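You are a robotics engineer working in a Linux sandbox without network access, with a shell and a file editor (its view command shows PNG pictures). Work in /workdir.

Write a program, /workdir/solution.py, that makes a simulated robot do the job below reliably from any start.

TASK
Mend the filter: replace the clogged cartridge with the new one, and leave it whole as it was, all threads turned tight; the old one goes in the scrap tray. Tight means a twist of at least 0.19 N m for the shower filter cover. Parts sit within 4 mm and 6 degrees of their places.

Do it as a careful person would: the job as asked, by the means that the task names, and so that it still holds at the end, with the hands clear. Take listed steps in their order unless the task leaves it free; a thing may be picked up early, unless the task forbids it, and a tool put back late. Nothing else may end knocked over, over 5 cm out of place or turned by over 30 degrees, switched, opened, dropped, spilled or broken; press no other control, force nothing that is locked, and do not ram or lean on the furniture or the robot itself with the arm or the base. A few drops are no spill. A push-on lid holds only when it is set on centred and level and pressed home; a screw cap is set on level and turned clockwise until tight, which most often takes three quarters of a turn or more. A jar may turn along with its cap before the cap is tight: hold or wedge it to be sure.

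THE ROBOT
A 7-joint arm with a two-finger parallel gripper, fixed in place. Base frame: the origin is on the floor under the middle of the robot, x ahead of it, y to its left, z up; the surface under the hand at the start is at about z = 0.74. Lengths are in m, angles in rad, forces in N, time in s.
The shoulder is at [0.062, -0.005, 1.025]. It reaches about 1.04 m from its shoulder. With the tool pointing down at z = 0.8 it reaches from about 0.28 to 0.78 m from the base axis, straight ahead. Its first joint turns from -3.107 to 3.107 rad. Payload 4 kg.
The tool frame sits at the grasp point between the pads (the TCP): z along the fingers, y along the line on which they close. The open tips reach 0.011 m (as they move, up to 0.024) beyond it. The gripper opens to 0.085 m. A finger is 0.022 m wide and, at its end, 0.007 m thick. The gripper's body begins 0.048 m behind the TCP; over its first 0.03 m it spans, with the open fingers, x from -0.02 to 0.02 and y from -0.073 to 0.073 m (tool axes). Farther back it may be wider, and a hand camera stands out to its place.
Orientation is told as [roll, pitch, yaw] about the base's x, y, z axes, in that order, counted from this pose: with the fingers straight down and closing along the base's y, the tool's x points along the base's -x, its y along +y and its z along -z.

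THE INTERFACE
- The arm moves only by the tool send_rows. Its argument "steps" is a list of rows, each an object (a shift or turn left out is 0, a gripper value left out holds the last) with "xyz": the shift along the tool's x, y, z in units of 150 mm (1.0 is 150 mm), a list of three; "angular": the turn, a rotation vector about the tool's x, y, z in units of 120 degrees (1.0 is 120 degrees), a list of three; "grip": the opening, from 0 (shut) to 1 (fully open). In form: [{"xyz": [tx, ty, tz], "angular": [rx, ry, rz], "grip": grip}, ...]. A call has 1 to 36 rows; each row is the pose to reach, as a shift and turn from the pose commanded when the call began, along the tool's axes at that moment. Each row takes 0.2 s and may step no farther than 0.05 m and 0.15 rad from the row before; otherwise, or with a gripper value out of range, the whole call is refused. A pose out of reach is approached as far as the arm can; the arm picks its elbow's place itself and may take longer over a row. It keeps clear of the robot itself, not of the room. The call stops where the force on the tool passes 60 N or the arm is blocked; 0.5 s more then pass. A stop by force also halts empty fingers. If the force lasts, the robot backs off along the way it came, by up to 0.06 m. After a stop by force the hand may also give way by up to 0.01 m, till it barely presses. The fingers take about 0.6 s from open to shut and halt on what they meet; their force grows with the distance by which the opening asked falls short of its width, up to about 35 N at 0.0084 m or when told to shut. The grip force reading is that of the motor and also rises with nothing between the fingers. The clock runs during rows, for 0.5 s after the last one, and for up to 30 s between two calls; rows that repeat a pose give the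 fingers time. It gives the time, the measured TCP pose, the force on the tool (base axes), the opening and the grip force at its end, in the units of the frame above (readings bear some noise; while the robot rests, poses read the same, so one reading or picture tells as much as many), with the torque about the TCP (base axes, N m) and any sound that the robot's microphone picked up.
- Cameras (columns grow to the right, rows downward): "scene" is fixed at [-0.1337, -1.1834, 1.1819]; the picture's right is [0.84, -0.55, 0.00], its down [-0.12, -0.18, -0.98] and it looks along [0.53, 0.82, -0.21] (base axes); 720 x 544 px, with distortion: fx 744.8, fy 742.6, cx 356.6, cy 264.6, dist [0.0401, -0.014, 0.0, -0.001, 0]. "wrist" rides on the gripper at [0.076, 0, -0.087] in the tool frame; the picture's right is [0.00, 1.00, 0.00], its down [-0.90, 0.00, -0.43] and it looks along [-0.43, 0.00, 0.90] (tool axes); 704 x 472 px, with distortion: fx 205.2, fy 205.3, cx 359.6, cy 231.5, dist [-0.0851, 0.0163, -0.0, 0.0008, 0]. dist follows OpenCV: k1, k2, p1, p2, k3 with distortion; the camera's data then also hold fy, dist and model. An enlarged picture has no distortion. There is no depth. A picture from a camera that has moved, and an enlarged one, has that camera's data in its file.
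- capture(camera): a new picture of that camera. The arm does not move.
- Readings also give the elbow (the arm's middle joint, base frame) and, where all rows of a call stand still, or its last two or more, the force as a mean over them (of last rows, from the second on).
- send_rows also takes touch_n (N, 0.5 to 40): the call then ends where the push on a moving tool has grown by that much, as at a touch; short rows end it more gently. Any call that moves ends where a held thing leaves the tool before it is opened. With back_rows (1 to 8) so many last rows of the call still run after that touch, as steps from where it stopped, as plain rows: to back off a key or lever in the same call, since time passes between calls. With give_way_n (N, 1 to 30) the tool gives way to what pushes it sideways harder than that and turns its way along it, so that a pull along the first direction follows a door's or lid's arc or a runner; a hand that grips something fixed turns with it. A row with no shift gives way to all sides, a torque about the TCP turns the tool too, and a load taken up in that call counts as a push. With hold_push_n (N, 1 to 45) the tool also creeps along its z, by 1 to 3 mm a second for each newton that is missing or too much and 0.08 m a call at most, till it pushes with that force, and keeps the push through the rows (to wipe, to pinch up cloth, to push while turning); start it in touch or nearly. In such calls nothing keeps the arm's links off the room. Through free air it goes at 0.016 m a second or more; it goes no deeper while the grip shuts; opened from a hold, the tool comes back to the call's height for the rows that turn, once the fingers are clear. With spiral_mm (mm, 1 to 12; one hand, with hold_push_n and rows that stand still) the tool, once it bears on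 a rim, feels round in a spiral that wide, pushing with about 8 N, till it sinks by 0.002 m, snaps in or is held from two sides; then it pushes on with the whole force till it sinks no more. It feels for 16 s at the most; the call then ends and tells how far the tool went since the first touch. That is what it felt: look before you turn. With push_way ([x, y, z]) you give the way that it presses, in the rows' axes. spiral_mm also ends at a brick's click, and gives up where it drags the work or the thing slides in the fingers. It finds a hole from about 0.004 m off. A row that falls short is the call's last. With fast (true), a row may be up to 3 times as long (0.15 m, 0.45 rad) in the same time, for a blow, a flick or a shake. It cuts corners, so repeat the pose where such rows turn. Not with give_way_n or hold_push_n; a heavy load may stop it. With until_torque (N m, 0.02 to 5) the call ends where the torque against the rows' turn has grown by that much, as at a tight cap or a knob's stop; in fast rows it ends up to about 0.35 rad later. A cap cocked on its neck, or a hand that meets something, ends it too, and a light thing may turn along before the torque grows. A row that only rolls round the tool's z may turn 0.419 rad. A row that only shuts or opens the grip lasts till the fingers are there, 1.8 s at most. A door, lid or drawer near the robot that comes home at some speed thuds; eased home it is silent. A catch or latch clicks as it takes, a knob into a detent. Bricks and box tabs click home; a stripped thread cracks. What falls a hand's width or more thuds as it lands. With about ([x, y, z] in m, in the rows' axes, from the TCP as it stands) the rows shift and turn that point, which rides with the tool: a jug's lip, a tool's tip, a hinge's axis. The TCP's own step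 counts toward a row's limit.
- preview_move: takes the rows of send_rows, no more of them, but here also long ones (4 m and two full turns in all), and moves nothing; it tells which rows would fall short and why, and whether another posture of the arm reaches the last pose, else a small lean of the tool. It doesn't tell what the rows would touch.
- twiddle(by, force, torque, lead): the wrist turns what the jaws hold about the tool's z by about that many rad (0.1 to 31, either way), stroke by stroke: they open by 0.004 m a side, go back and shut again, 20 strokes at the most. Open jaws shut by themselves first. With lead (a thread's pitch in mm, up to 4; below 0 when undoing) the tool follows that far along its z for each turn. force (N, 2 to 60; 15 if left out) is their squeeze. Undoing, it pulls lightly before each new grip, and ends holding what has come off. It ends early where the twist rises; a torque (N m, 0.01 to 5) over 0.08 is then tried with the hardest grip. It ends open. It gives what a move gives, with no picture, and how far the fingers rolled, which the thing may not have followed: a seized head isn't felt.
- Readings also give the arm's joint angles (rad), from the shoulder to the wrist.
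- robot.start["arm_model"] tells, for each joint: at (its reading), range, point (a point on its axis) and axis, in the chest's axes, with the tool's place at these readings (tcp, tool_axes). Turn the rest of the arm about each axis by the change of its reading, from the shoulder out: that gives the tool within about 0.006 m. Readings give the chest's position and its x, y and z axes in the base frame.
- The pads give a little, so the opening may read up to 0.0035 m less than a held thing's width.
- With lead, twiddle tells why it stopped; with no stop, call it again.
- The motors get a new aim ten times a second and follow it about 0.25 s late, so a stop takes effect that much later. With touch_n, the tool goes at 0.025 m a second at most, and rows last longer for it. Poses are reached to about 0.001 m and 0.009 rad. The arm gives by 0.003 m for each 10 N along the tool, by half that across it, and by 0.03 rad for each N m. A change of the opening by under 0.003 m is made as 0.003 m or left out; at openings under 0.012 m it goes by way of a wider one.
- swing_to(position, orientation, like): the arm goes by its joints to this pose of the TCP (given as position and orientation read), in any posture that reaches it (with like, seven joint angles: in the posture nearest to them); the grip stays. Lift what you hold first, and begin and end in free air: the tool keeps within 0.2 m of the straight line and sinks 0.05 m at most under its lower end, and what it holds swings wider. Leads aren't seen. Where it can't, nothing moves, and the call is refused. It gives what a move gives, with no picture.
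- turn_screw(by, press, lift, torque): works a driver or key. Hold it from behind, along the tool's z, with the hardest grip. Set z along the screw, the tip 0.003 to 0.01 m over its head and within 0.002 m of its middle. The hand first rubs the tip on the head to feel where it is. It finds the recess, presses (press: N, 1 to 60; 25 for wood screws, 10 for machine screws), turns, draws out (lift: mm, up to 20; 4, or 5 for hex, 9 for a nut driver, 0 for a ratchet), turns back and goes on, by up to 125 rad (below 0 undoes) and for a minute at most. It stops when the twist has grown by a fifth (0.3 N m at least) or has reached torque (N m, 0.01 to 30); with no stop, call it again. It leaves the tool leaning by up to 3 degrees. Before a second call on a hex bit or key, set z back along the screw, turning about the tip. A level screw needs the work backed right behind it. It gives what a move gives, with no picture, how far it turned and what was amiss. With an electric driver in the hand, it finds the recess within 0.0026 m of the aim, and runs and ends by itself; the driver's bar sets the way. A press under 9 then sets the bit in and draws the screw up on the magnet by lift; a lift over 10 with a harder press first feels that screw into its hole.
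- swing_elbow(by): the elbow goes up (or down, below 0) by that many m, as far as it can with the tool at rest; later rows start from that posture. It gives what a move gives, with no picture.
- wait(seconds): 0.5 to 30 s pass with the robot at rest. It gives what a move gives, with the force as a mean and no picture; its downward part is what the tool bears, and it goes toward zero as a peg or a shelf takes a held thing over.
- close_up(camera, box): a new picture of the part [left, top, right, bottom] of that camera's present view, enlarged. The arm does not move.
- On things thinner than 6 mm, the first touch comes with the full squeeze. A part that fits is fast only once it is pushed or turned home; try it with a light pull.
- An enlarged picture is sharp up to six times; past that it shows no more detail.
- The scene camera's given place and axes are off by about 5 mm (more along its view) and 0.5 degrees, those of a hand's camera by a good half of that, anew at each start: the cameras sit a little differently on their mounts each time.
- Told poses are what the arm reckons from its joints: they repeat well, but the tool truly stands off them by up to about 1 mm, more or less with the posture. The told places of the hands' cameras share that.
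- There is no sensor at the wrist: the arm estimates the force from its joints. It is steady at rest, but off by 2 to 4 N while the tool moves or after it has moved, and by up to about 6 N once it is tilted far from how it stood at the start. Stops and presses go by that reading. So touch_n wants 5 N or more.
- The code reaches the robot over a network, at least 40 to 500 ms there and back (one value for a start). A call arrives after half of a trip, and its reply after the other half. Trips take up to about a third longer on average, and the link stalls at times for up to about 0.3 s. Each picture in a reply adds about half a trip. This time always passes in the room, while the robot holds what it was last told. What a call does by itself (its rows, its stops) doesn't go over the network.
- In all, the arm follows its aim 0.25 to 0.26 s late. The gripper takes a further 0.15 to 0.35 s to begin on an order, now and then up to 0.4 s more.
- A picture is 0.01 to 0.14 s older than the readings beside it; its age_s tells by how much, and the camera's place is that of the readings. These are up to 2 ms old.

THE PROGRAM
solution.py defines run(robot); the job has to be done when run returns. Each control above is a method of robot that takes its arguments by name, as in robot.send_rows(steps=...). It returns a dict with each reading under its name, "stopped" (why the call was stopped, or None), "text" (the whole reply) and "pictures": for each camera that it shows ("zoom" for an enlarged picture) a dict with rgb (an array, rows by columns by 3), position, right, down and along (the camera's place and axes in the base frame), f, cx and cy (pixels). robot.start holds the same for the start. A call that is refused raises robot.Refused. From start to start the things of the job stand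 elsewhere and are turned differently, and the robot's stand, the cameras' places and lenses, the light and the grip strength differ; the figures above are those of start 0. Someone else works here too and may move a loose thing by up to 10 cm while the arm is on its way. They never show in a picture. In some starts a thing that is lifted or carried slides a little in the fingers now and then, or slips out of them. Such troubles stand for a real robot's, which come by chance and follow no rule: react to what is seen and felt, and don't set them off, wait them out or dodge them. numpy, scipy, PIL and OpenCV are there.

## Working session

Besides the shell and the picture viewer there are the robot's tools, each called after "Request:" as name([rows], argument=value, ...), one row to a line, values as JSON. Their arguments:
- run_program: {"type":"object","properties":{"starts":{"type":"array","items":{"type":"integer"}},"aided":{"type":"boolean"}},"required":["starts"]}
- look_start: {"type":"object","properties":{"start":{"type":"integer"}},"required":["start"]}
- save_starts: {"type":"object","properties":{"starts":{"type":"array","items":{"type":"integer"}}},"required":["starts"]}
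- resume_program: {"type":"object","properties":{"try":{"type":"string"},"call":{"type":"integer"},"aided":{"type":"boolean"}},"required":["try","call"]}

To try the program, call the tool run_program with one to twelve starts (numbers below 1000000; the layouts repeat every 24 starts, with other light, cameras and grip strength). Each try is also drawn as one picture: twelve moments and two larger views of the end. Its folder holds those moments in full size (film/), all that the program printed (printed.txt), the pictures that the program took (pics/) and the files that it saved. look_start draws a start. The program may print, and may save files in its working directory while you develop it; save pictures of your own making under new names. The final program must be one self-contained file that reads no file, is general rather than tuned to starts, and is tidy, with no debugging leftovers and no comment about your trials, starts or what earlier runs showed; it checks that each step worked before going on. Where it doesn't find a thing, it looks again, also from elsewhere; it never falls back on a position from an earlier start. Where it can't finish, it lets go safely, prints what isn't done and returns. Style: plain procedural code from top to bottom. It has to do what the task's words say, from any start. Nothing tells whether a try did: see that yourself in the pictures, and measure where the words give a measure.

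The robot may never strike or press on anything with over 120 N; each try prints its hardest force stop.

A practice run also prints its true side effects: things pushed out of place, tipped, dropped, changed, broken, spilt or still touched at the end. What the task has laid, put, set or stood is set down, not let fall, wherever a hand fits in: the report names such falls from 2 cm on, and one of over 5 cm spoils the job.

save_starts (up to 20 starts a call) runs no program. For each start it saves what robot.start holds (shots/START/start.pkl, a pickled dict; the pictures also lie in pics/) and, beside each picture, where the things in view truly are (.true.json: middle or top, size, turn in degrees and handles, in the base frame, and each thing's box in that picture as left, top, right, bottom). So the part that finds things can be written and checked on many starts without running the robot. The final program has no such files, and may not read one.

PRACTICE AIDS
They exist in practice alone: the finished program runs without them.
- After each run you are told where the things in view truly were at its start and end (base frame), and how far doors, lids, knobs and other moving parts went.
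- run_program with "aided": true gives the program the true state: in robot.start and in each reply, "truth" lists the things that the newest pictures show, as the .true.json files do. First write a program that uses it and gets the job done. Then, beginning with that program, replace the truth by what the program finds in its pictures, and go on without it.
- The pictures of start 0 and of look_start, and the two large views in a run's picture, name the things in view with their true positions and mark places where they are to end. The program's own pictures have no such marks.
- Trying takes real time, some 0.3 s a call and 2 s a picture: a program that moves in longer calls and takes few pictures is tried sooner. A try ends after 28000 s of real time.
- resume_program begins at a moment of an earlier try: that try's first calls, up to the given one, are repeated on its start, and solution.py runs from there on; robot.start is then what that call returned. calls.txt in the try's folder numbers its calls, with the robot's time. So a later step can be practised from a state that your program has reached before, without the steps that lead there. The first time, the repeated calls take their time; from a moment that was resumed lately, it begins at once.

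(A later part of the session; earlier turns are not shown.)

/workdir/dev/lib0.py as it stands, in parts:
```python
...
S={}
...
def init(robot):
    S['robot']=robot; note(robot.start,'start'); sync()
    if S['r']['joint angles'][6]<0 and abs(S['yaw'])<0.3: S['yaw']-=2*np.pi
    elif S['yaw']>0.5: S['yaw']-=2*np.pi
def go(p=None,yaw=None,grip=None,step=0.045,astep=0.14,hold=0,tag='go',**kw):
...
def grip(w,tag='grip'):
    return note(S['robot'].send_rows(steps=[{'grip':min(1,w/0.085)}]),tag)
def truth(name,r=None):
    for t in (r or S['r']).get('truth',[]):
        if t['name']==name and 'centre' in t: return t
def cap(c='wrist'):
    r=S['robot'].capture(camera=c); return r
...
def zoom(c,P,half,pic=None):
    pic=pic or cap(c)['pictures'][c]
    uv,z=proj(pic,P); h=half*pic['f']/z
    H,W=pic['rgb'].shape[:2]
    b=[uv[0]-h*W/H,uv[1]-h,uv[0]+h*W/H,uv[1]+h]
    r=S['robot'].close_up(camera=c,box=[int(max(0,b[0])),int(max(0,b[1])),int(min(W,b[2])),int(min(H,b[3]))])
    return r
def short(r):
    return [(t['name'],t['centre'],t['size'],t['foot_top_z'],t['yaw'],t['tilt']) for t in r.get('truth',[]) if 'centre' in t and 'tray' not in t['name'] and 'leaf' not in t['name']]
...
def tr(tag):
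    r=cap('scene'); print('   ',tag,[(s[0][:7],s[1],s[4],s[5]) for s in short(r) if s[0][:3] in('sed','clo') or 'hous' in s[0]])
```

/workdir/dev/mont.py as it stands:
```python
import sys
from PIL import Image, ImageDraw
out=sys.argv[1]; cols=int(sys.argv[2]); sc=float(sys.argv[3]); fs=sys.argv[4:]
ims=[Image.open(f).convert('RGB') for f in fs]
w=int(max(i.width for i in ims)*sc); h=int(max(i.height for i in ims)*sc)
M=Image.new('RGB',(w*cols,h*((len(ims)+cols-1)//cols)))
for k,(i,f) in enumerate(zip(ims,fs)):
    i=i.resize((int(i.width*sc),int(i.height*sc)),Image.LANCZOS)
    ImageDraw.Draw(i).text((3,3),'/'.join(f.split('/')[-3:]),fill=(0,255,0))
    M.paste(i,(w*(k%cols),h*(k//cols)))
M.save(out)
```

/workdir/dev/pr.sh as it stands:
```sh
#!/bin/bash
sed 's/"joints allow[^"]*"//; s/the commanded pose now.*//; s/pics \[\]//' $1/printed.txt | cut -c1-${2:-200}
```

View /workdir/pics/m.png

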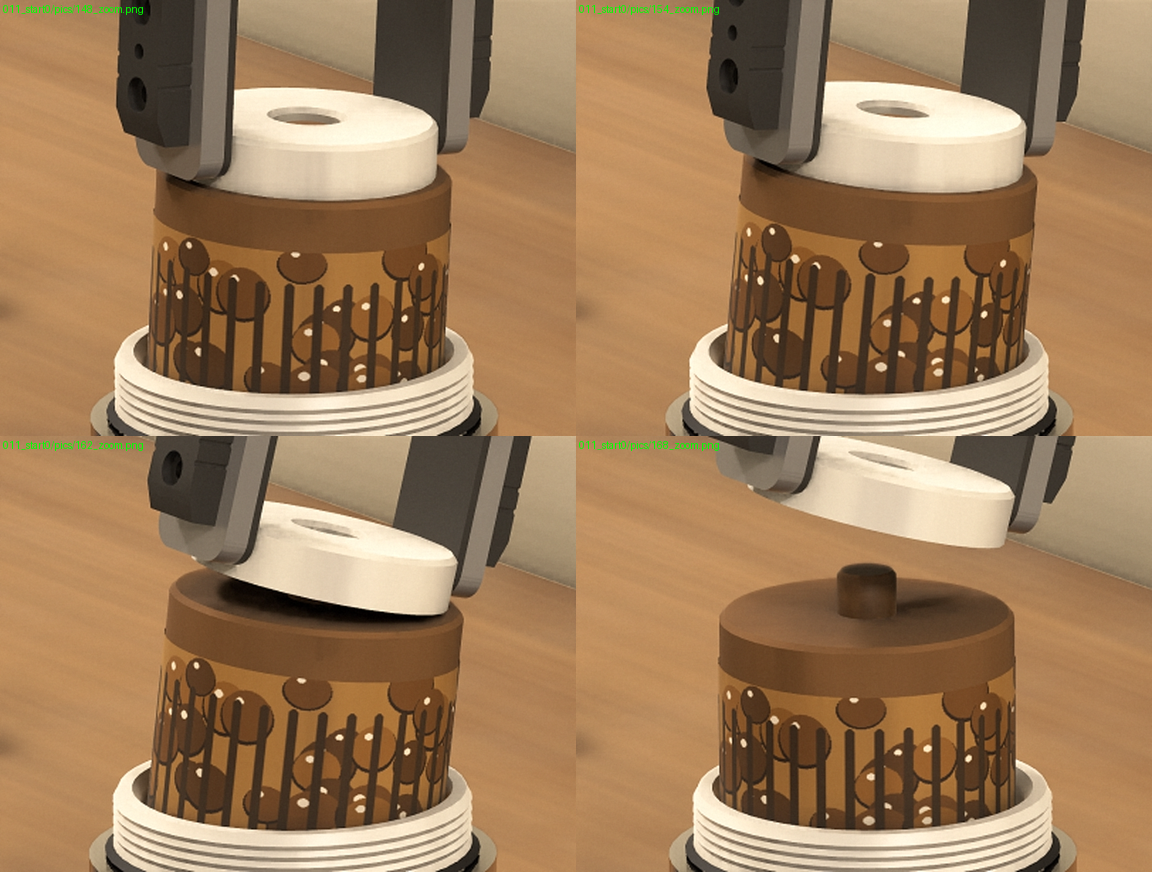

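```bash
cd /workdir; tail -1 runs/011_start0/calls.txt; cat >> dev/lib0.py <<'E'
def tra(tag):
    r=cap('scene'); print('   ',tag,[(s[0][:7]+s[0][-3:],s[1],s[4],s[5]) for s in short(r)]); return r
E
cat > dev/e6.py <<'E'
def run(robot):
    init(robot)
    c=np.array([0.615,-0.05])
    go([c[0],c[1],0.885],-np.pi/2)
    zoom('wrist',[c[0],c[1],0.87],0.045)
    s=[0.69,0.11]
    go([s[0],s[1],0.885]); go([s[0],s[1],0.775])
    go([s[0],s[1],0.755],step=0.003,touch_n=5)
    grip(0.06); tra('pad down')
    go([s[0],s[1],0.9]); go([c[0],c[1],0.9],grip=0.07/0.085)
    zoom('wrist',[c[0],c[1],0.83],0.05)
    go([c[0],c[1],0.828],step=0.02)
    grip(0)
    go([c[0],c[1],0.90],step=0.01)
    zoom('wrist',[c[0],c[1],0.90],0.05)
    go([0.62,0.27,0.90]); go([0.62,0.27,0.81]); go([0.62,0.27,0.79],step=0.003,touch_n=5)
    grip(0.07)
    go([0.62,0.27,0.92]); 
    n=truth('new cartridge',cap('scene'))['centre']
    go([n[0],n[1],0.92],grip=0.075/0.085); go([n[0],n[1],0.796],step=0.02); grip(0)
    go([n[0],n[1],0.88],step=0.02)
    zoom('wrist',[n[0],n[1],0.88],0.05)
    go([c[0],c[1],0.88]); go([c[0],c[1],0.86],step=0.01);go([c[0],c[1],0.82],step=0.003,touch_n=5)
    go([c[0],c[1],0.822],step=0.002,hold=2); tra('pressed')
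    go([c[0],c[1],0.828],step=0.002); grip(0.07); tra('in')
    go([c[0],c[1],0.9]); r=cap('wrist'); p=truth('sediment pad',r)['centre']
    go([p[0],p[1],0.9]); go([p[0],p[1],0.82]); zoom('wrist',p,0.05); go([p[0],p[1],0.763],step=0.02,grip=0.065/0.085); grip(0)
    go([p[0],p[1],0.88]); go([c[0],c[1],0.88]); tra('over')
    go([c[0],c[1],0.865],step=0.005); tra('over')
    for z in np.arange(0.863,0.843,-0.002):
        go([c[0],c[1],z],step=0.001,hold=2); tr('%.3f'%z)
    zoom('scene',[c[0],c[1],0.82],0.04)
    go([c[0],c[1],0.854],step=0.002); go([c[0],c[1],0.859],step=0.002); tr('pull'); go([c[0],c[1],0.854],step=0.002)
    grip(0.06); go([c[0],c[1],0.92]); tra('done')
E
cat dev/lib0.py dev/e6.py > solution.py
```

```text
135 239.2 s close_up
```

Request:
resume_program(try="011_start0", call=135, aided=true)

```text
start 0: the program ran to its end; ended at 340 s after 81 calls; force stops 0; side effects: none; picture: runs/012_start0/film.png
truly, at the start (base frame, m): new cartridge middle [0.517, -0.099, 0.773], turned 66.0 degrees; shower filter cover middle [0.615, -0.05, 0.827], turned -90.0 degrees; scrap tray top [0.62, 0.27, 0.744], turned -90.0 degrees; scrap tray middle [0.62, 0.27, 0.755], turned -90.0 degrees
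truly, at the end (base frame, m): new cartridge middle [0.614, -0.049, 0.805], turned 66.0 degrees; sediment pad middle [0.615, -0.05, 0.836], turned -89.0 degrees; shower filter cover middle [0.561, 0.1, 0.782], turned 31.0 degrees; clogged cartridge middle [0.62, 0.27, 0.777], turned -90.0 degrees; shower filter housing middle [0.615, -0.05, 0.772], turned -89.0 degrees; leaflet middle [0.738, -0.337, 0.873], turned -92.0 degrees; scrap tray middle [0.62, 0.27, 0.755], turned -90.0 degrees
, 11.48]', "joints allow a turn about the tool's z of: [5.411, -2.094]"] pics []
    0.847 [('sedimen', [0.615, -0.05, 0.836], -89.0, 0), ('clogged', [0.62, 0.27, 0.777], -90.0, 0), ('shower ', [0.615, -0.05, 0.772], -89.0, 0)]
go t 328.4 p [0.6159, -0.0501, 0.8543] o [-0.002, 0.0, -1.569] F [-1.9, -0.4, 14.4] T [0.02, 0.12, 0.24] w 0.0455 ff 34.4 q7 1.63 stop None ['mean force: [-1.98, -0.39, 14.54]', "joints allow a turn about the tool's z of: [5.411, -2.094]"] pics []
    0.845 [('sedimen', [0.616, -0.05, 0.836], -89.0, 0), ('clogged', [0.62, 0.27, 0.777], -90.0, 0), ('shower ', [0.615, -0.05, 0.772], -89.0, 0)]
go t 330.6 p [0.6162, -0.0503, 0.8542] o [0.002, 0.002, -1.569] F [-2.0, 0.7, 17.3] T [0.02, 0.13, 0.25] w 0.0455 ff 34.7 q7 1.632 stop None ['mean force: [-2.1, 0.57, 17.51]', "joints allow a turn about the tool's z of: [5.411, -2.094]"] pics []
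    0.843 [('sedimen', [0.616, -0.051, 0.836], -89.0, 0), ('clogged', [0.62, 0.27, 0.777], -90.0, 0), ('shower ', [0.615, -0.05, 0.772], -89.0, 0)]
go t 333.6 p [0.6152, -0.0505, 0.8543] o [0.0, 0.0, -1.569] F [0.8, -0.8, 0.6] T [-0.07, -0.39, 0.05] w 0.0455 ff 34.7 q7 1.63 stop None ["joints allow a turn about the tool's z of: [5.411, -2.094]"] pics []
go t 334.9 p [0.6146, -0.0498, 0.8583] o [-0.001, 0.002, -1.569] F [-0.2, 0.3, -2.2] T [0.1, -0.27, -0.14] w 0.0455 ff 34.5 q7 1.63 stop None ["joints allow a turn about the tool's z of: [5.411, -2.094]"] pics []
    pull [('sedimen', [0.615, -0.05, 0.84], -89.0, 0), ('clogged', [0.62, 0.27, 0.777], -90.0, 0), ('shower ', [0.615, -0.05, 0.772], -89.0, 0)]
go t 336.7 p [0.6145, -0.05, 0.8542] o [-0.001, 0.002, -1.569] F [-0.3, 0.6, -0.4] T [0.14, -0.22, 0.17] w 0.0455 ff 34.5 q7 1.63 stop None ["joints allow a turn about the tool's z of: [5.411, -2.094]"] pics []
grip t 338.0 p [0.6148, -0.05, 0.8543] o [-0.001, 0.002, -1.569] F [-0.2, 0.7, 0.9] T [0.12, -0.23, 0.17] w 0.0599 ff 0.0 q7 1.63 stop None ['mean force: [-0.36, 0.76, 0.7]', "joints allow a turn about the tool's z of: [5.411, -2.094]"] pics []
go t 339.9 p [0.6145, -0.0505, 0.92] o [-0.001, 0.002, -1.569] F [0.3, 0.6, -0.4] T [-0.15, 0.06, -0.07] w 0.0599 ff 0.0 q7 1.632 stop None ["joints allow a turn about the tool's z of: [5.411, -1.92]"] pics []
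    done [('new cardge', [0.614, -0.049, 0.805], 66.0, 0), ('sedimenpad', [0.615, -0.05, 0.836], -89.0, 0), ('shower ver', [0.561, 0.1, 0.782], 31.0, 0), ('cloggeddge', [0.62, 0.27, 0.777], -90.0, 0), ('shower ing', [0.615, -0.05, 0.772], -89.0, 0)]
```

```bash
cd /workdir; d=$(ls -d runs/* | tail -1); dev/pr.sh $d 290 | sed 's/ o \[[^]]*\]//; s/ T \[[^]]*\]//; s/ q7 .* stop None.*//' | tail -52; tail -1 $d/calls.txt; python3 dev/mont.py pics/m.png 3 0.7 $(ls $d/pics/*zoom.png | tail -6)
```

```text
go t 269.2 p [0.6203, 0.2705, 0.9187] F [0.8, -0.2, 0.5] w 0.07 ff 0.0
go t 272.9 p [0.5169, -0.0979, 0.9191] F [-0.3, 0.6, -1.7] w 0.0752 ff 0.0
go t 275.8 p [0.5158, -0.0986, 0.7955] F [0.0, 0.1, 0.6] w 0.0752 ff 0.2
grip t 277.6 p [0.5167, -0.0987, 0.7959] F [-1.5, 1.5, 0.8] w 0.0536 ff 34.7
go t 279.5 p [0.5168, -0.0984, 0.8808] F [0.1, 1.2, -2.2] w 0.0536 ff 34.6
go t 281.6 p [0.6149, -0.0497, 0.8803] F [0.9, 1.0, -1.7] w 0.0536 ff 34.8
go t 282.9 p [0.6143, -0.0492, 0.8599] F [-0.4, -0.1, -0.5] w 0.0536 ff 35.2
go t 286.4 p [0.6146, -0.0495, 0.8278] F [1.0, 0.8, 0.5] w 0.0536 ff 35.2 q7 1.63 stop stopped in row 14: the force on the tool changed by as much as was asked; 
go t 288.2 p [0.6148, -0.0495, 0.8278] F [-1.5, 0.9, 8.8] w 0.0536 ff 35.1
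    pressed [('new cardge', [0.614, -0.05, 0.805], 66.0, 0), ('sedimenpad', [0.689, 0.11, 0.745], -89.0, 0), ('shower ver', [0.561, 0.1, 0.782], 31.0, 0), ('cloggeddge', [0.62, 0.27, 0.777], -90.0, 0), ('shower ing', [0.615, -0.05, 0.772], -89.0, 0)]
go t 290.1 p [0.6148, -0.0495, 0.8278] F [1.4, 0.8, 0.5] w 0.0536 ff 35.1
grip t 291.6 p [0.6148, -0.0495, 0.8278] F [1.4, 0.7, 0.3] w 0.0707 ff 0.0
    in [('new cardge', [0.614, -0.05, 0.805], 66.0, 0), ('sedimenpad', [0.689, 0.11, 0.745], -89.0, 0), ('shower ver', [0.561, 0.1, 0.782], 31.0, 0), ('cloggeddge', [0.62, 0.27, 0.777], -90.0, 0), ('shower ing', [0.615, -0.05, 0.772], -89.0, 0)]
go t 293.1 p [0.615, -0.0503, 0.9001] F [-0.2, 0.7, -0.5] w 0.0707 ff 0.0
go t 295.0 p [0.6891, 0.1105, 0.8999] F [0.4, 0.4, -0.7] w 0.0707 ff 0.0
go t 296.2 p [0.6896, 0.1101, 0.8204] F [0.4, 0.4, 0.1] w 0.0707 ff 0.1
go t 298.2 p [0.6891, 0.1098, 0.7627] F [0.4, 0.2, -0.2] w 0.0648 ff 0.1
grip t 300.3 p [0.6893, 0.11, 0.7632] F [0.7, 0.1, 0.1] w 0.0455 ff 34.9
go t 302.4 p [0.6892, 0.1095, 0.8797] F [0.0, 0.8, 0.2] w 0.0455 ff 34.7
go t 304.6 p [0.6148, -0.0497, 0.8795] F [0.0, 1.0, -0.9] w 0.0455 ff 34.8
    over [('new cardge', [0.614, -0.05, 0.805], 66.0, 0), ('sedimenpad', [0.614, -0.05, 0.861], -89.0, 0), ('shower ver', [0.561, 0.1, 0.782], 31.0, 0), ('cloggeddge', [0.62, 0.27, 0.777], -90.0, 0), ('shower ing', [0.615, -0.05, 0.772], -89.0, 0)]
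go t 307.3 p [0.6146, -0.0504, 0.8651] F [0.2, 0.2, 0.5] w 0.0455 ff 34.8
    over [('new cardge', [0.614, -0.05, 0.805], 66.0, 0), ('sedimenpad', [0.614, -0.05, 0.847], -89.0, 0), ('shower ver', [0.561, 0.1, 0.782], 31.0, 0), ('cloggeddge', [0.62, 0.27, 0.777], -90.0, 0), ('shower ing', [0.615, -0.05, 0.772], -89.0, 0)]
go t 309.4 p [0.6148, -0.0501, 0.8638] F [0.8, 0.9, 0.8] w 0.0455 ff 34.9
    0.863 [('sedimen', [0.615, -0.05, 0.845], -89.0, 0), ('clogged', [0.62, 0.27, 0.777], -90.0, 0), ('shower ', [0.615, -0.05, 0.772], -89.0, 0)]
go t 311.5 p [0.6154, -0.0501, 0.8611] F [0.2, 0.2, 1.1] w 0.0455 ff 34.5
    0.861 [('sedimen', [0.615, -0.05, 0.843], -89.0, 0), ('clogged', [0.62, 0.27, 0.777], -90.0, 0), ('shower ', [0.615, -0.05, 0.772], -89.0, 0)]
go t 313.6 p [0.6153, -0.0499, 0.8594] F [0.3, 0.6, 1.0] w 0.0455 ff 35.1
    0.859 [('sedimen', [0.615, -0.05, 0.841], -89.0, 0), ('clogged', [0.62, 0.27, 0.777], -90.0, 0), ('shower ', [0.615, -0.05, 0.772], -89.0, 0)]
go t 315.8 p [0.6154, -0.05, 0.8575] F [0.8, 0.1, -0.2] w 0.0455 ff 34.6
    0.857 [('sedimen', [0.615, -0.05, 0.839], -89.0, 0), ('clogged', [0.62, 0.27, 0.777], -90.0, 0), ('shower ', [0.615, -0.05, 0.772], -89.0, 0)]
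go t 317.9 p [0.615, -0.0504, 0.855] F [0.5, 0.4, -0.6] w 0.0455 ff 34.5
    0.855 [('sedimen', [0.615, -0.051, 0.837], -89.0, 0), ('clogged', [0.62, 0.27, 0.777], -90.0, 0), ('shower ', [0.615, -0.05, 0.772], -89.0, 0)]
go t 320.0 p [0.6153, -0.0503, 0.8543] F [0.1, 0.0, 2.1] w 0.0455 ff 34.9
    0.853 [('sedimen', [0.615, -0.051, 0.836], -89.0, 0), ('clogged', [0.62, 0.27, 0.777], -90.0, 0), ('shower ', [0.615, -0.05, 0.772], -89.0, 0)]
go t 322.1 p [0.6154, -0.0503, 0.8542] F [-0.7, 0.1, 5.7] w 0.0455 ff 34.3
    0.851 [('sedimen', [0.615, -0.051, 0.836], -89.0, 0), ('clogged', [0.62, 0.27, 0.777], -90.0, 0), ('shower ', [0.615, -0.05, 0.772], -89.0, 0)]
go t 324.2 p [0.6157, -0.0503, 0.8542] F [-1.6, 0.1, 8.7] w 0.0455 ff 35.0
    0.849 [('sedimen', [0.615, -0.051, 0.836], -89.0, 0), ('clogged', [0.62, 0.27, 0.777], -90.0, 0), ('shower ', [0.615, -0.05, 0.772], -89.0, 0)]
go t 326.3 p [0.6157, -0.0502, 0.8542] F [-0.9, -0.4, 11.6] w 0.0455 ff 35.1
    0.847 [('sedimen', [0.615, -0.05, 0.836], -89.0, 0), ('clogged', [0.62, 0.27, 0.777], -90.0, 0), ('shower ', [0.615, -0.05, 0.772], -89.0, 0)]
go t 328.4 p [0.6159, -0.0501, 0.8543] F [-1.9, -0.4, 14.4] w 0.0455 ff 34.4
    0.845 [('sedimen', [0.616, -0.05, 0.836], -89.0, 0), ('clogged', [0.62, 0.27, 0.777], -90.0, 0), ('shower ', [0.615, -0.05, 0.772], -89.0, 0)]
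go t 330.6 p [0.6162, -0.0503, 0.8542] F [-2.0, 0.7, 17.3] w 0.0455 ff 34.7
    0.843 [('sedimen', [0.616, -0.051, 0.836], -89.0, 0), ('clogged', [0.62, 0.27, 0.777], -90.0, 0), ('shower ', [0.615, -0.05, 0.772], -89.0, 0)]
go t 333.6 p [0.6152, -0.0505, 0.8543] F [0.8, -0.8, 0.6] w 0.0455 ff 34.7
go t 334.9 p [0.6146, -0.0498, 0.8583] F [-0.2, 0.3, -2.2] w 0.0455 ff 34.5
    pull [('sedimen', [0.615, -0.05, 0.84], -89.0, 0), ('clogged', [0.62, 0.27, 0.777], -90.0, 0), ('shower ', [0.615, -0.05, 0.772], -89.0, 0)]
go t 336.7 p [0.6145, -0.05, 0.8542] F [-0.3, 0.6, -0.4] w 0.0455 ff 34.5
grip t 338.0 p [0.6148, -0.05, 0.8543] F [-0.2, 0.7, 0.9] w 0.0599 ff 0.0
go t 339.9 p [0.6145, -0.0505, 0.92] F [0.3, 0.6, -0.4] w 0.0599 ff 0.0
    done [('new cardge', [0.614, -0.049, 0.805], 66.0, 0), ('sedimenpad', [0.615, -0.05, 0.836], -89.0, 0), ('shower ver', [0.561, 0.1, 0.782], 31.0, 0), ('cloggeddge', [0.62, 0.27, 0.777], -90.0, 0), ('shower ing', [0.615, -0.05, 0.772], -89.0, 0)]
216 340.1 s capture
```

View /workdir/pics/m.png

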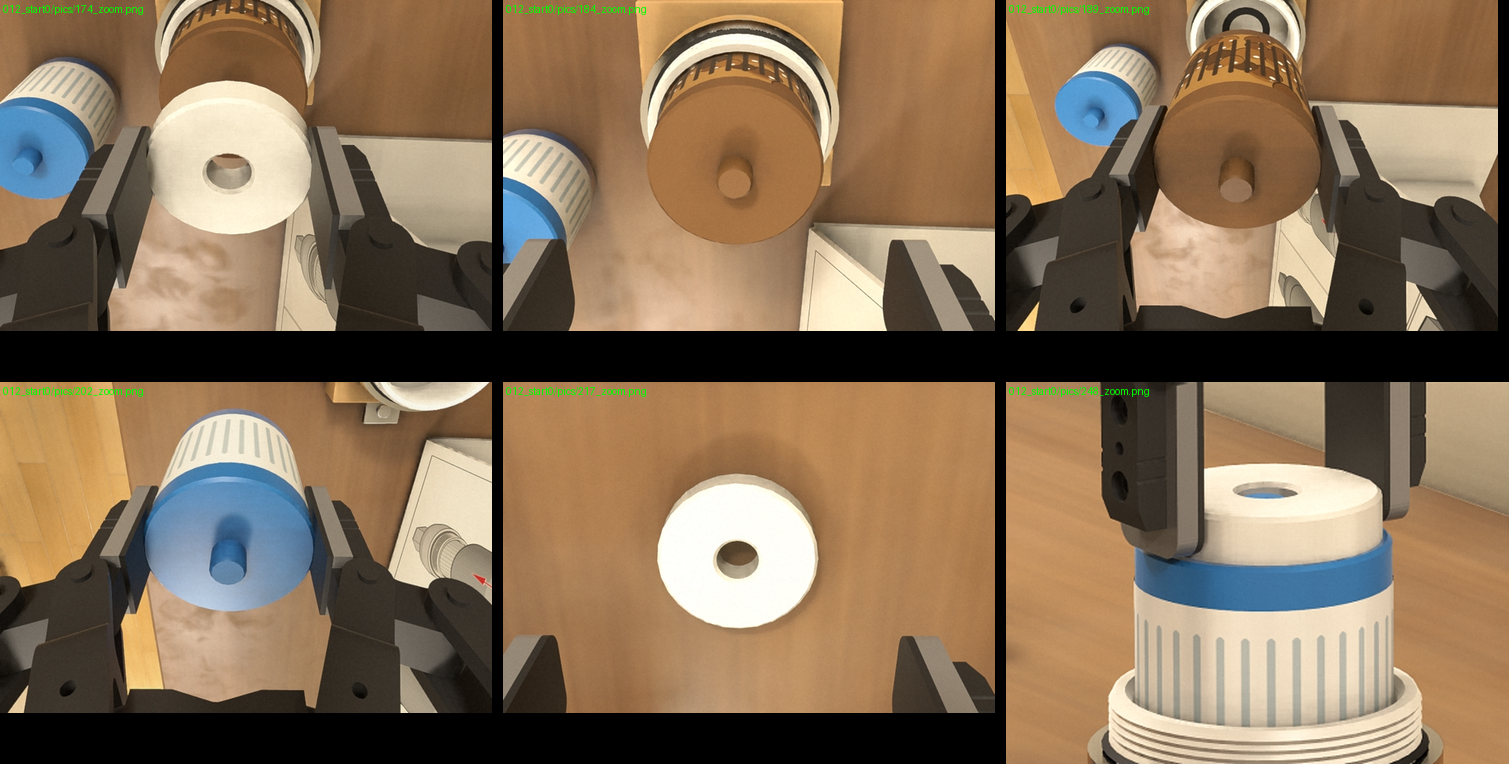

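```bash
cd /workdir; cat > dev/e7.py <<'E'
def run(robot):
    init(robot)
    c=np.array([0.615,-0.05])
    go([c[0],c[1],0.855],step=0.02); grip(0); go([c[0],c[1],0.861],step=0.002); tra('pull'); go([c[0],c[1],0.854],step=0.002); grip(0.06)
    go([c[0],c[1],0.92])
    s=[0.561,0.1]
    go([s[0],s[1],0.92]); go([s[0],s[1],0.828],step=0.02); grip(0)
    go([s[0],s[1],0.945]); go([c[0],c[1],0.945],np.radians(-30)); go([c[0],c[1],0.895],step=0.01)
    go([c[0],c[1],0.87],step=0.003,touch_n=5); tra('on')
    z=S['p'][2]
    for k in range(11):
        z-=0.00067
        go([c[0],c[1],z-0.002],hold=2,tag='pre')
        r=go([c[0],c[1],z-0.002],np.radians(-150),astep=0.1,until_torque=0.3,hold=2,tag='turn')
        r=cap('scene'); print(k,[(s[1],s[4],s[5]) for s in short(r) if 'shower' in s[0]])
        if S['r']['stopped']: break
        go([c[0],c[1],z])
        grip(0.055)
        go(None,np.radians(-30))
        grip(0)
    zoom('scene',[c[0],c[1],0.83],0.1)
E
cat dev/lib0.py dev/e7.py > solution.py
```

```text
(no output)
```

Request:
resume_program(try="012_start0", call=216, aided=true)

```text
start 0: the program ran to its end; ended at 386 s after 27 calls; force stops 0; side effects: sf cover is still touched; picture: runs/013_start0/film.png
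truly, at the start (base frame, m): new cartridge middle [0.517, -0.099, 0.773], turned 66.0 degrees; shower filter cover middle [0.615, -0.05, 0.827], turned -90.0 degrees; scrap tray top [0.62, 0.27, 0.744], turned -90.0 degrees; scrap tray middle [0.62, 0.27, 0.755], turned -90.0 degrees
truly, at the end (base frame, m): shower filter cover middle [0.615, -0.05, 0.833], turned -86.0 degrees; clogged cartridge middle [0.62, 0.27, 0.777], turned -90.0 degrees; shower filter housing middle [0.615, -0.05, 0.772], turned -91.0 degrees; leaflet middle [0.738, -0.337, 0.873], turned -92.0 degrees; scrap tray middle [0.62, 0.27, 0.755], turned -90.0 degrees
as the tool got"] pics []
    on [('new cardge', [0.616, -0.05, 0.806], 67.0, 0), ('sedimenpad', [0.617, -0.05, 0.836], -88.0, 0), ('shower ver', [0.615, -0.05, 0.834], 91.0, 0), ('cloggeddge', [0.62, 0.27, 0.777], -90.0, 0), ('shower ing', [0.615, -0.05, 0.772], -89.0, 0)]
pre t 365.6 p [0.6164, -0.0496, 0.8796] o [0.0, 0.0, -0.52] F [-0.8, 0.8, 3.3] T [-0.06, -0.23, 0.07] w 0.0439 ff 34.6 q7 2.546 stop None ['mean force: [-0.63, 0.7, 3.17]', "joints allow a turn about the tool's z of: [6.283, -1.047]"] pics []
turn t 371.3 p [0.6156, -0.0503, 0.8786] o [0.007, -0.005, -2.622] F [0.9, 1.0, 3.5] T [-0.2, -0.15, -0.01] w 0.0439 ff 34.6 q7 0.733 stop None ['mean force: [0.75, 0.96, 3.17]', "joints allow a turn about the tool's z of: [4.363, -3.142]"] pics []
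0 [([0.615, -0.05, 0.833], -29.0, 0), ([0.615, -0.05, 0.772], -91.0, 0)]
go t 372.6 p [0.6157, -0.0504, 0.8786] o [0.005, -0.005, -2.622] F [1.1, 0.8, 0.5] T [-0.21, -0.23, -0.03] w 0.0439 ff 34.5 q7 0.735 stop None ["joints allow a turn about the tool's z of: [4.363, -3.142]"] pics []
grip t 374.0 p [0.6155, -0.0501, 0.8784] o [-0.002, -0.008, -2.62] F [0.1, 1.0, 0.2] T [-0.21, -0.09, -0.01] w 0.0547 ff 0.0 q7 0.737 stop None ['mean force: [0.54, 0.79, 0.12]', "joints allow a turn about the tool's z of: [4.363, -3.142]"] pics []
go t 377.7 p [0.6155, -0.0511, 0.8784] o [-0.007, 0.002, -0.525] F [0.5, -0.3, -0.1] T [-0.21, -0.13, 0.07] w 0.0547 ff 0.1 q7 2.536 stop None ["joints allow a turn about the tool's z of: [6.283, -1.047]"] pics []
grip t 379.6 p [0.6155, -0.0505, 0.8784] o [-0.005, 0.002, -0.527] F [0.3, 0.6, 0.0] T [-0.32, -0.14, -0.03] w 0.0439 ff 34.6 q7 2.534 stop None ['mean force: [0.27, 0.44, -0.01]', "joints allow a turn about the tool's z of: [6.283, -1.047]"] pics []
pre t 380.9 p [0.6156, -0.0505, 0.8784] o [-0.005, 0.002, -0.527] F [-0.5, 0.5, 3.4] T [-0.32, -0.05, -0.03] w 0.0439 ff 34.3 q7 2.534 stop None ['mean force: [-0.51, 0.47, 3.25]', "joints allow a turn about the tool's z of: [6.283, -1.047]"] pics []
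turn t 385.1 p [0.6154, -0.051, 0.8781] o [-0.005, 0.002, -1.518] F [1.2, 0.9, 0.2] T [-0.14, 0.07, 0.11] w 0.0439 ff 35.3 q7 1.679 stop stopped in row 11: the torque grew by the amount asked; the commanded pose is now the measured one ["joints allow a turn about the tool's z of: [5.411, -1.92]", 'stopped in row 11: the torque grew by the amount asked; the commanded pose is now the measured one'] pics []
1 [([0.615, -0.05, 0.833], -86.0, 0), ([0.615, -0.05, 0.772], -91.0, 0)]
```

```bash
cd /workdir; d=$(ls -d runs/* | tail -1); dev/pr.sh $d 290 | sed 's/ q7 .* stop None.*//' | grep -v '^g'; tail -1 $d/calls.txt
```

```text
start t 340.1 p [0.6144, -0.0503, 0.9199] o [-0.002, 0.002, -1.569] F [0.3, 0.6, -0.5] T [-0.14, 0.06, -0.08] w 0.0599 ff 0.0
    pull [('new cardge', [0.615, -0.049, 0.811], 66.0, 0), ('sedimenpad', [0.615, -0.05, 0.841], -90.0, 0), ('shower ver', [0.561, 0.1, 0.782], 31.0, 0), ('cloggeddge', [0.62, 0.27, 0.777], -90.0, 0), ('shower ing', [0.615, -0.05, 0.772], -89.0, 0)]
    on [('new cardge', [0.616, -0.05, 0.806], 67.0, 0), ('sedimenpad', [0.617, -0.05, 0.836], -88.0, 0), ('shower ver', [0.615, -0.05, 0.834], 91.0, 0), ('cloggeddge', [0.62, 0.27, 0.777], -90.0, 0), ('shower ing', [0.615, -0.05, 0.772], -89.0, 0)]
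pre t 365.6 p [0.6164, -0.0496, 0.8796] o [0.0, 0.0, -0.52] F [-0.8, 0.8, 3.3] T [-0.06, -0.23, 0.07] w 0.0439 ff 34.6
turn t 371.3 p [0.6156, -0.0503, 0.8786] o [0.007, -0.005, -2.622] F [0.9, 1.0, 3.5] T [-0.2, -0.15, -0.01] w 0.0439 ff 34.6
0 [([0.615, -0.05, 0.833], -29.0, 0), ([0.615, -0.05, 0.772], -91.0, 0)]
pre t 380.9 p [0.6156, -0.0505, 0.8784] o [-0.005, 0.002, -0.527] F [-0.5, 0.5, 3.4] T [-0.32, -0.05, -0.03] w 0.0439 ff 34.3
turn t 385.1 p [0.6154, -0.051, 0.8781] o [-0.005, 0.002, -1.518] F [1.2, 0.9, 0.2] T [-0.14, 0.07, 0.11] w 0.0439 ff 35.3 q7 1.679 stop stopped in row 11: the torque grew by the amount asked; the commanded pose is now the measured one [, 'stopped in row 11: the torque grew by the amount a
1 [([0.615, -0.05, 0.833], -86.0, 0), ([0.615, -0.05, 0.772], -91.0, 0)]
243 386.1 s close_up
```

```bash
cd /workdir; cat > dev/e8.py <<'E'
def cv(k):
    r=cap('scene'); print(k,[(s[1],s[4],s[5]) for s in short(r) if 'shower' in s[0]])
def run(robot):
    init(robot)
    c=np.array([0.615,-0.05]); z=0.878
    for k in range(8):
        grip(0.055)
        go([c[0],c[1],z],np.radians(-30))
        grip(0)
        z-=0.00067
        r=go([c[0],c[1],z-0.001],np.radians(-150),astep=0.14,until_torque=0.6,hold=2,tag='turn')
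        cv(k)
    grip(0.055)
    go([c[0],c[1],z],np.radians(-20))
    grip(0)
E
cat > dev/e9.py <<'E'
def cv(k):
    r=cap('scene'); print(k,[(s[1],s[4],s[5]) for s in short(r) if 'shower' in s[0]])
def run(robot):
    init(robot)
    p=np.array([0.615,-0.05,S['p'][2]])
    for a in list(range(-50,-121,-10))+list(range(-124,-175,-4)):
        r=go(p,np.radians(a),astep=0.05,hold=2,tag='turn%d'%a); cv(a)
E
cat dev/lib0.py dev/e8.py > solution.py
```

```text
(no output)
```

Request:
resume_program(try="013_start0", call=243, aided=true)

```text
start 0: the program ran to its end; ended at 483 s after 43 calls; force stops 0; side effects: sf cover is still touched; picture: runs/014_start0/film.png
truly, at the start (base frame, m): new cartridge middle [0.517, -0.099, 0.773], turned 66.0 degrees; shower filter cover middle [0.615, -0.05, 0.827], turned -90.0 degrees; scrap tray top [0.62, 0.27, 0.744], turned -90.0 degrees; scrap tray middle [0.62, 0.27, 0.755], turned -90.0 degrees
truly, at the end (base frame, m): shower filter cover middle [0.615, -0.05, 0.828], turned 91.0 degrees; clogged cartridge middle [0.62, 0.27, 0.777], turned -90.0 degrees; scrap tray top [0.62, 0.27, 0.744], turned -90.0 degrees; shower filter housing middle [0.615, -0.05, 0.772], turned -89.0 degrees; leaflet middle [0.738, -0.337, 0.873], turned -92.0 degrees; scrap tray middle [0.62, 0.27, 0.755], turned -90.0 degrees
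e tool's z of: [6.283, -1.047]"] pics []
grip t 461.5 p [0.6146, -0.0501, 0.8736] o [0.002, -0.002, -0.524] F [1.0, -0.1, -1.0] T [-0.07, 0.1, 0.09] w 0.0436 ff 34.5 q7 2.525 stop None ['mean force: [1.06, 0.01, -0.95]', "joints allow a turn about the tool's z of: [6.283, -1.047]"] pics []
turn t 465.6 p [0.6156, -0.0502, 0.8731] o [0.004, 0.002, -2.62] F [1.2, -0.6, 3.2] T [0.1, 0.02, -0.01] w 0.0436 ff 34.4 q7 0.73 stop None ['mean force: [1.62, -0.99, 2.88]', "joints allow a turn about the tool's z of: [4.363, -3.142]"] pics []
6 [([0.615, -0.05, 0.828], 154.0, 0), ([0.615, -0.05, 0.772], -94.0, 0)]
grip t 467.1 p [0.6146, -0.0495, 0.8719] o [0.004, 0.002, -2.62] F [0.6, 0.2, 0.4] T [-0.05, -0.02, 0.11] w 0.0547 ff 0.2 q7 0.73 stop None ['mean force: [0.99, -0.31, 1.45]', "joints allow a turn about the tool's z of: [4.363, -3.142]"] pics []
go t 470.8 p [0.615, -0.0501, 0.8732] o [0.002, -0.005, -0.524] F [1.1, 1.0, 0.9] T [-0.06, 0.06, 0.25] w 0.0547 ff 0.1 q7 2.52 stop None ["joints allow a turn about the tool's z of: [6.283, -1.047]"] pics []
grip t 473.0 p [0.6149, -0.0502, 0.8733] o [0.003, -0.004, -0.525] F [0.4, 0.3, 0.6] T [0.03, -0.05, 0.26] w 0.0436 ff 34.4 q7 2.52 stop None ['mean force: [0.54, 0.45, 0.88]', "joints allow a turn about the tool's z of: [6.283, -1.047]"] pics []
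turn t 476.1 p [0.6153, -0.0498, 0.8727] o [0.002, 0.002, -1.964] F [-0.4, 0.5, 0.5] T [-0.16, -0.11, 0.01] w 0.0436 ff 34.2 q7 1.293 stop stopped in row 12: the torque grew by the amount asked; the commanded pose is now the measured one ["joints allow a turn about the tool's z of: [5.061, -2.443]", 'stopped in row 12: the torque grew by the amount asked; the commanded pose is now the measured one'] pics []
7 [([0.615, -0.05, 0.827], 91.0, 0), ([0.615, -0.05, 0.772], -89.0, 0)]
grip t 477.8 p [0.6155, -0.0494, 0.8727] o [0.002, 0.0, -1.964] F [-0.1, 1.2, 0.1] T [-0.16, -0.14, -0.02] w 0.0556 ff 0.1 q7 1.292 stop None ['mean force: [-0.22, 0.91, 0.11]', "joints allow a turn about the tool's z of: [5.061, -2.443]"] pics []
go t 480.9 p [0.6151, -0.0496, 0.8725] o [0.002, 0.002, -0.344] F [0.7, 1.3, -0.4] T [-0.23, -0.07, 0.0] w 0.0556 ff 0.0 q7 2.684 stop None ["joints allow a turn about the tool's z of: [6.283, -0.873]"] pics []
grip t 482.8 p [0.6151, -0.0499, 0.8729] o [0.005, 0.0, -0.344] F [0.0, 0.3, 2.1] T [-0.03, -0.09, -0.04] w 0.0432 ff 34.1 q7 2.686 stop None ['mean force: [0.19, 0.45, 0.8]', "joints allow a turn about the tool's z of: [6.283, -0.873]"] pics []
```

```bash
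cd /workdir; d=$(ls -d runs/* | tail -1); dev/pr.sh $d 200 | sed 's/ q7 .* stop None.*//' | grep -v '^g'; tail -1 $d/calls.txt; cat dev/lib0.py dev/e9.py > solution.py
```

```text
start t 386.1 p [0.6153, -0.0509, 0.8781] o [-0.006, 0.002, -1.519] F [1.2, 0.7, 0.2] T [-0.16, 0.08, 0.12] w 0.0439 ff 34.8
turn t 396.2 p [0.6151, -0.0506, 0.8771] o [0.002, 0.002, -2.616] F [2.4, -0.9, 2.0] T [-0.11, 0.02, 0.05] w 0.0439 ff 34.8
0 [([0.615, -0.05, 0.832], 154.0, 0), ([0.615, -0.05, 0.772], -94.0, 0)]
turn t 408.0 p [0.6149, -0.0503, 0.877] o [0.007, 0.004, -2.62] F [2.7, -0.3, 2.3] T [-0.08, 0.04, 0.12] w 0.0439 ff 34.9
1 [([0.615, -0.05, 0.831], 34.0, 0), ([0.615, -0.05, 0.772], -94.0, 0)]
turn t 419.4 p [0.6151, -0.0503, 0.8764] o [0.007, 0.002, -2.614] F [1.3, 0.2, 2.5] T [-0.17, -0.22, 0.01] w 0.0439 ff 34.7
2 [([0.615, -0.05, 0.831], -86.0, 0), ([0.615, -0.05, 0.772], -94.0, 0)]
turn t 431.0 p [0.6152, -0.0502, 0.8753] o [0.007, 0.002, -2.617] F [1.7, -0.5, 2.6] T [-0.11, -0.05, 0.22] w 0.0439 ff 34.6
3 [([0.615, -0.05, 0.83], 154.0, 0), ([0.615, -0.05, 0.772], -94.0, 0)]
turn t 442.4 p [0.6157, -0.05, 0.8743] o [0.005, 0.0, -2.616] F [3.2, -0.2, 1.9] T [-0.41, -0.12, -0.22] w 0.0439 ff 34.7
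4 [([0.615, -0.05, 0.829], 34.0, 0), ([0.615, -0.05, 0.772], -94.0, 0)]
turn t 454.2 p [0.6155, -0.0503, 0.8738] o [0.007, 0.002, -2.615] F [2.4, -0.8, 2.2] T [-0.41, -0.31, -0.11] w 0.0439 ff 35.1
5 [([0.615, -0.05, 0.829], -86.0, 0), ([0.615, -0.05, 0.772], -94.0, 0)]
turn t 465.6 p [0.6156, -0.0502, 0.8731] o [0.004, 0.002, -2.62] F [1.2, -0.6, 3.2] T [0.1, 0.02, -0.01] w 0.0436 ff 34.4
6 [([0.615, -0.05, 0.828], 154.0, 0), ([0.615, -0.05, 0.772], -94.0, 0)]
turn t 476.1 p [0.6153, -0.0498, 0.8727] o [0.002, 0.002, -1.964] F [-0.4, 0.5, 0.5] T [-0.16, -0.11, 0.01] w 0.0436 ff 34.2 q7 1.293 stop stopped in row 12: the torque grew by the amount asked; the c
7 [([0.615, -0.05, 0.827], 91.0, 0), ([0.615, -0.05, 0.772], -89.0, 0)]
286 482.8 s send_rows
```

Request:
resume_program(try="014_start0", call=286, aided=true)

```text
start 0: the program ran to its end; ended at 528 s after 42 calls; force stops 0; side effects: sf cover is still touched; picture: runs/015_start0/film.png
truly, at the start (base frame, m): new cartridge middle [0.517, -0.099, 0.773], turned 66.0 degrees; shower filter cover middle [0.615, -0.05, 0.827], turned -90.0 degrees; scrap tray top [0.62, 0.27, 0.744], turned -90.0 degrees; scrap tray middle [0.62, 0.27, 0.755], turned -90.0 degrees
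truly, at the end (base frame, m): shower filter cover middle [0.615, -0.05, 0.828], turned 86.0 degrees; clogged cartridge middle [0.62, 0.27, 0.777], turned -90.0 degrees; scrap tray top [0.62, 0.27, 0.744], turned -90.0 degrees; shower filter housing middle [0.615, -0.05, 0.772], turned -94.0 degrees; leaflet middle [0.738, -0.337, 0.873], turned -92.0 degrees; scrap tray middle [0.62, 0.27, 0.755], turned -90.0 degrees
 ff 33.4 q7 0.846 stop None ['mean force: [0.71, -0.42, -0.57]', "joints allow a turn about the tool's z of: [4.538, -2.967]"] pics []
-144 [([0.615, -0.05, 0.828], 86.0, 0), ([0.615, -0.05, 0.772], -94.0, 0)]
turn-148 t 515.7 p [0.6154, -0.0498, 0.8726] o [0.007, -0.002, -2.557] F [2.9, -1.4, -1.2] T [-0.09, 0.02, 0.84] w 0.0436 ff 34.5 q7 0.782 stop None ['mean force: [2.93, -1.46, -1.1]', "joints allow a turn about the tool's z of: [4.363, -2.967]"] pics []
-148 [([0.615, -0.05, 0.828], 86.0, 0), ([0.615, -0.05, 0.772], -94.0, 0)]
turn-152 t 517.6 p [0.6158, -0.0495, 0.8726] o [0.007, 0.0, -2.63] F [2.8, -1.1, 0.6] T [0.19, 0.06, 0.52] w 0.0439 ff 34.6 q7 0.719 stop None ['mean force: [2.9, -1.02, 0.55]', "joints allow a turn about the tool's z of: [4.363, -3.142]"] pics []
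-152 [([0.615, -0.05, 0.828], 86.0, 0), ([0.615, -0.05, 0.772], -94.0, 0)]
turn-156 t 519.5 p [0.6152, -0.05, 0.8726] o [0.005, -0.002, -2.702] F [0.4, -0.5, 1.5] T [-0.01, -0.01, 0.65] w 0.0439 ff 34.5 q7 0.658 stop None ['mean force: [0.53, -0.54, 1.31]', "joints allow a turn about the tool's z of: [4.189, -3.142]"] pics []
-156 [([0.615, -0.05, 0.828], 86.0, 0), ([0.615, -0.05, 0.772], -94.0, 0)]
turn-160 t 521.4 p [0.6157, -0.0498, 0.8726] o [0.005, 0.002, -2.779] F [2.7, 0.7, 0.1] T [-0.13, -0.1, 0.56] w 0.0436 ff 35.1 q7 0.593 stop None ['mean force: [2.75, 0.61, 0.26]', "joints allow a turn about the tool's z of: [4.189, -3.316]"] pics []
-160 [([0.615, -0.05, 0.828], 86.0, 0), ([0.615, -0.05, 0.772], -94.0, 0)]
turn-164 t 523.3 p [0.6149, -0.05, 0.8729] o [0.005, 0.002, -2.856] F [0.5, -2.5, 0.1] T [-0.07, 0.01, 0.26] w 0.0432 ff 34.5 q7 0.525 stop None ['mean force: [1.15, -1.93, -0.18]', "joints allow a turn about the tool's z of: [4.189, -3.316]"] pics []
-164 [([0.615, -0.05, 0.828], 86.0, 0), ([0.615, -0.05, 0.772], -94.0, 0)]
turn-168 t 525.2 p [0.6154, -0.0501, 0.8727] o [0.005, 0.002, -2.92] F [2.4, -1.3, 0.3] T [0.0, 0.11, 0.47] w 0.0428 ff 32.7 q7 0.469 stop None ['mean force: [2.31, -1.43, 0.34]', "joints allow a turn about the tool's z of: [4.014, -3.316]"] pics []
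-168 [([0.615, -0.05, 0.828], 86.0, 0), ([0.615, -0.05, 0.772], -94.0, 0)]
turn-172 t 527.2 p [0.6152, -0.0502, 0.8727] o [0.005, 0.002, -2.974] F [0.6, -0.3, -0.3] T [-0.02, -0.09, 0.86] w 0.0428 ff 32.3 q7 0.424 stop None ['mean force: [0.69, -0.52, -0.44]', "joints allow a turn about the tool's z of: [4.014, -3.491]"] pics []
-172 [([0.615, -0.05, 0.828], 86.0, 0), ([0.615, -0.05, 0.772], -94.0, 0)]
```

```bash
cd /workdir; d=$(ls -d runs/* | tail -1); dev/pr.sh $d 200 | sed 's/ q7 .* stop None.*//' | grep -v '^g' | paste - - | sed 's/ t [0-9.]* p//'; grep -i -c sound $d/printed.txt
```

```text
start [0.6152, -0.05, 0.8731] o [0.005, 0.0, -0.344] F [0.0, 0.3, 2.1] T [-0.03, -0.09, -0.04] w 0.0432 ff 34.7	turn-50 t 486.1 p [0.6149, -0.05, 0.8727] o [-0.002, 0.0, -0.852] F [-0.1, 0.1, 0.7] T [-0.08, 0.19, 0.72] w 0.0425 ff 32.6
-50 [([0.615, -0.05, 0.828], 86.0, 0), ([0.615, -0.05, 0.772], -94.0, 0)]	turn-60 [0.615, -0.0499, 0.8725] o [0.0, 0.0, -1.021] F [0.0, -0.1, 0.4] T [0.0, -0.29, 0.61] w 0.0436 ff 34.8
-60 [([0.615, -0.05, 0.827], 86.0, 0), ([0.615, -0.05, 0.772], -94.0, 0)]	turn-70 [0.6154, -0.0501, 0.8725] o [-0.003, -0.003, -1.208] F [-0.7, 0.6, -0.8] T [0.06, -0.35, 0.35] w 0.0436 ff 34.6
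-70 [([0.615, -0.05, 0.828], 86.0, 0), ([0.615, -0.05, 0.772], -94.0, 0)]	turn-80 [0.6152, -0.0496, 0.8726] o [0.0, -0.002, -1.377] F [0.2, 0.1, -0.3] T [0.0, -0.18, 0.6] w 0.0425 ff 32.4
-80 [([0.615, -0.05, 0.827], 86.0, 0), ([0.615, -0.05, 0.772], -94.0, 0)]	turn-90 [0.6153, -0.0497, 0.8725] o [0.0, -0.002, -1.546] F [-0.2, 0.1, 0.3] T [-0.09, -0.1, 0.67] w 0.0436 ff 35.3
-90 [([0.615, -0.05, 0.827], 86.0, 0), ([0.615, -0.05, 0.772], -94.0, 0)]	turn-100 [0.6154, -0.05, 0.8724] o [0.0, 0.0, -1.73] F [0.4, 0.0, 0.3] T [0.04, -0.07, 0.48] w 0.0436 ff 35.2
-100 [([0.615, -0.05, 0.827], 86.0, 0), ([0.615, -0.05, 0.772], -94.0, 0)]	turn-110 [0.6155, -0.0496, 0.8724] o [0.0, -0.006, -1.901] F [1.3, 0.4, -0.4] T [-0.01, 0.15, 0.43] w 0.0425 ff 32.4
-110 [([0.615, -0.05, 0.827], 86.0, 0), ([0.615, -0.05, 0.772], -94.0, 0)]	turn-120 [0.6155, -0.0498, 0.8724] o [0.002, -0.002, -2.07] F [2.8, 0.9, -0.5] T [0.11, -0.02, 0.55] w 0.0436 ff 34.6
-120 [([0.615, -0.05, 0.828], 86.0, 0), ([0.615, -0.05, 0.772], -94.0, 0)]	turn-124 [0.6149, -0.0503, 0.8724] o [0.004, -0.004, -2.148] F [1.9, -2.1, -1.2] T [-0.01, -0.03, 0.69] w 0.0439 ff 35.0
-124 [([0.615, -0.05, 0.828], 86.0, 0), ([0.615, -0.05, 0.772], -94.0, 0)]	turn-128 [0.6155, -0.0495, 0.8724] o [0.004, -0.002, -2.215] F [1.8, -0.4, -0.6] T [0.0, -0.14, 0.54] w 0.0439 ff 35.3
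-128 [([0.615, -0.05, 0.828], 86.0, 0), ([0.615, -0.05, 0.772], -94.0, 0)]	turn-132 [0.6152, -0.05, 0.8725] o [0.004, -0.003, -2.292] F [1.2, 0.2, 0.9] T [-0.02, -0.25, 0.44] w 0.0436 ff 34.7
-132 [([0.615, -0.05, 0.828], 86.0, 0), ([0.615, -0.05, 0.772], -94.0, 0)]	turn-136 [0.6152, -0.05, 0.8725] o [0.004, -0.002, -2.365] F [1.5, -1.3, 0.0] T [-0.21, -0.19, 0.17] w 0.0428 ff 33.9
-136 [([0.615, -0.05, 0.828], 86.0, 0), ([0.615, -0.05, 0.772], -94.0, 0)]	turn-140 [0.6158, -0.0494, 0.8726] o [0.004, 0.0, -2.424] F [2.9, 0.0, -0.7] T [-0.06, -0.04, 0.76] w 0.0425 ff 32.4
-140 [([0.615, -0.05, 0.828], 86.0, 0), ([0.615, -0.05, 0.772], -94.0, 0)]	turn-144 [0.6156, -0.0497, 0.8726] o [0.005, -0.004, -2.482] F [0.6, -0.4, -0.7] T [-0.04, -0.17, 1.1] w 0.0428 ff 33.4
-144 [([0.615, -0.05, 0.828], 86.0, 0), ([0.615, -0.05, 0.772], -94.0, 0)]	turn-148 [0.6154, -0.0498, 0.8726] o [0.007, -0.002, -2.557] F [2.9, -1.4, -1.2] T [-0.09, 0.02, 0.84] w 0.0436 ff 34.5
-148 [([0.615, -0.05, 0.828], 86.0, 0), ([0.615, -0.05, 0.772], -94.0, 0)]	turn-152 [0.6158, -0.0495, 0.8726] o [0.007, 0.0, -2.63] F [2.8, -1.1, 0.6] T [0.19, 0.06, 0.52] w 0.0439 ff 34.6
-152 [([0.615, -0.05, 0.828], 86.0, 0), ([0.615, -0.05, 0.772], -94.0, 0)]	turn-156 [0.6152, -0.05, 0.8726] o [0.005, -0.002, -2.702] F [0.4, -0.5, 1.5] T [-0.01, -0.01, 0.65] w 0.0439 ff 34.5
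-156 [([0.615, -0.05, 0.828], 86.0, 0), ([0.615, -0.05, 0.772], -94.0, 0)]	turn-160 [0.6157, -0.0498, 0.8726] o [0.005, 0.002, -2.779] F [2.7, 0.7, 0.1] T [-0.13, -0.1, 0.56] w 0.0436 ff 35.1
-160 [([0.615, -0.05, 0.828], 86.0, 0), ([0.615, -0.05, 0.772], -94.0, 0)]	turn-164 [0.6149, -0.05, 0.8729] o [0.005, 0.002, -2.856] F [0.5, -2.5, 0.1] T [-0.07, 0.01, 0.26] w 0.0432 ff 34.5
-164 [([0.615, -0.05, 0.828], 86.0, 0), ([0.615, -0.05, 0.772], -94.0, 0)]	turn-168 [0.6154, -0.0501, 0.8727] o [0.005, 0.002, -2.92] F [2.4, -1.3, 0.3] T [0.0, 0.11, 0.47] w 0.0428 ff 32.7
-168 [([0.615, -0.05, 0.828], 86.0, 0), ([0.615, -0.05, 0.772], -94.0, 0)]	turn-172 [0.6152, -0.0502, 0.8727] o [0.005, 0.002, -2.974] F [0.6, -0.3, -0.3] T [-0.02, -0.09, 0.86] w 0.0428 ff 32.3
-172 [([0.615, -0.05, 0.828], 86.0, 0), ([0.615, -0.05, 0.772], -94.0, 0)]	
0
```

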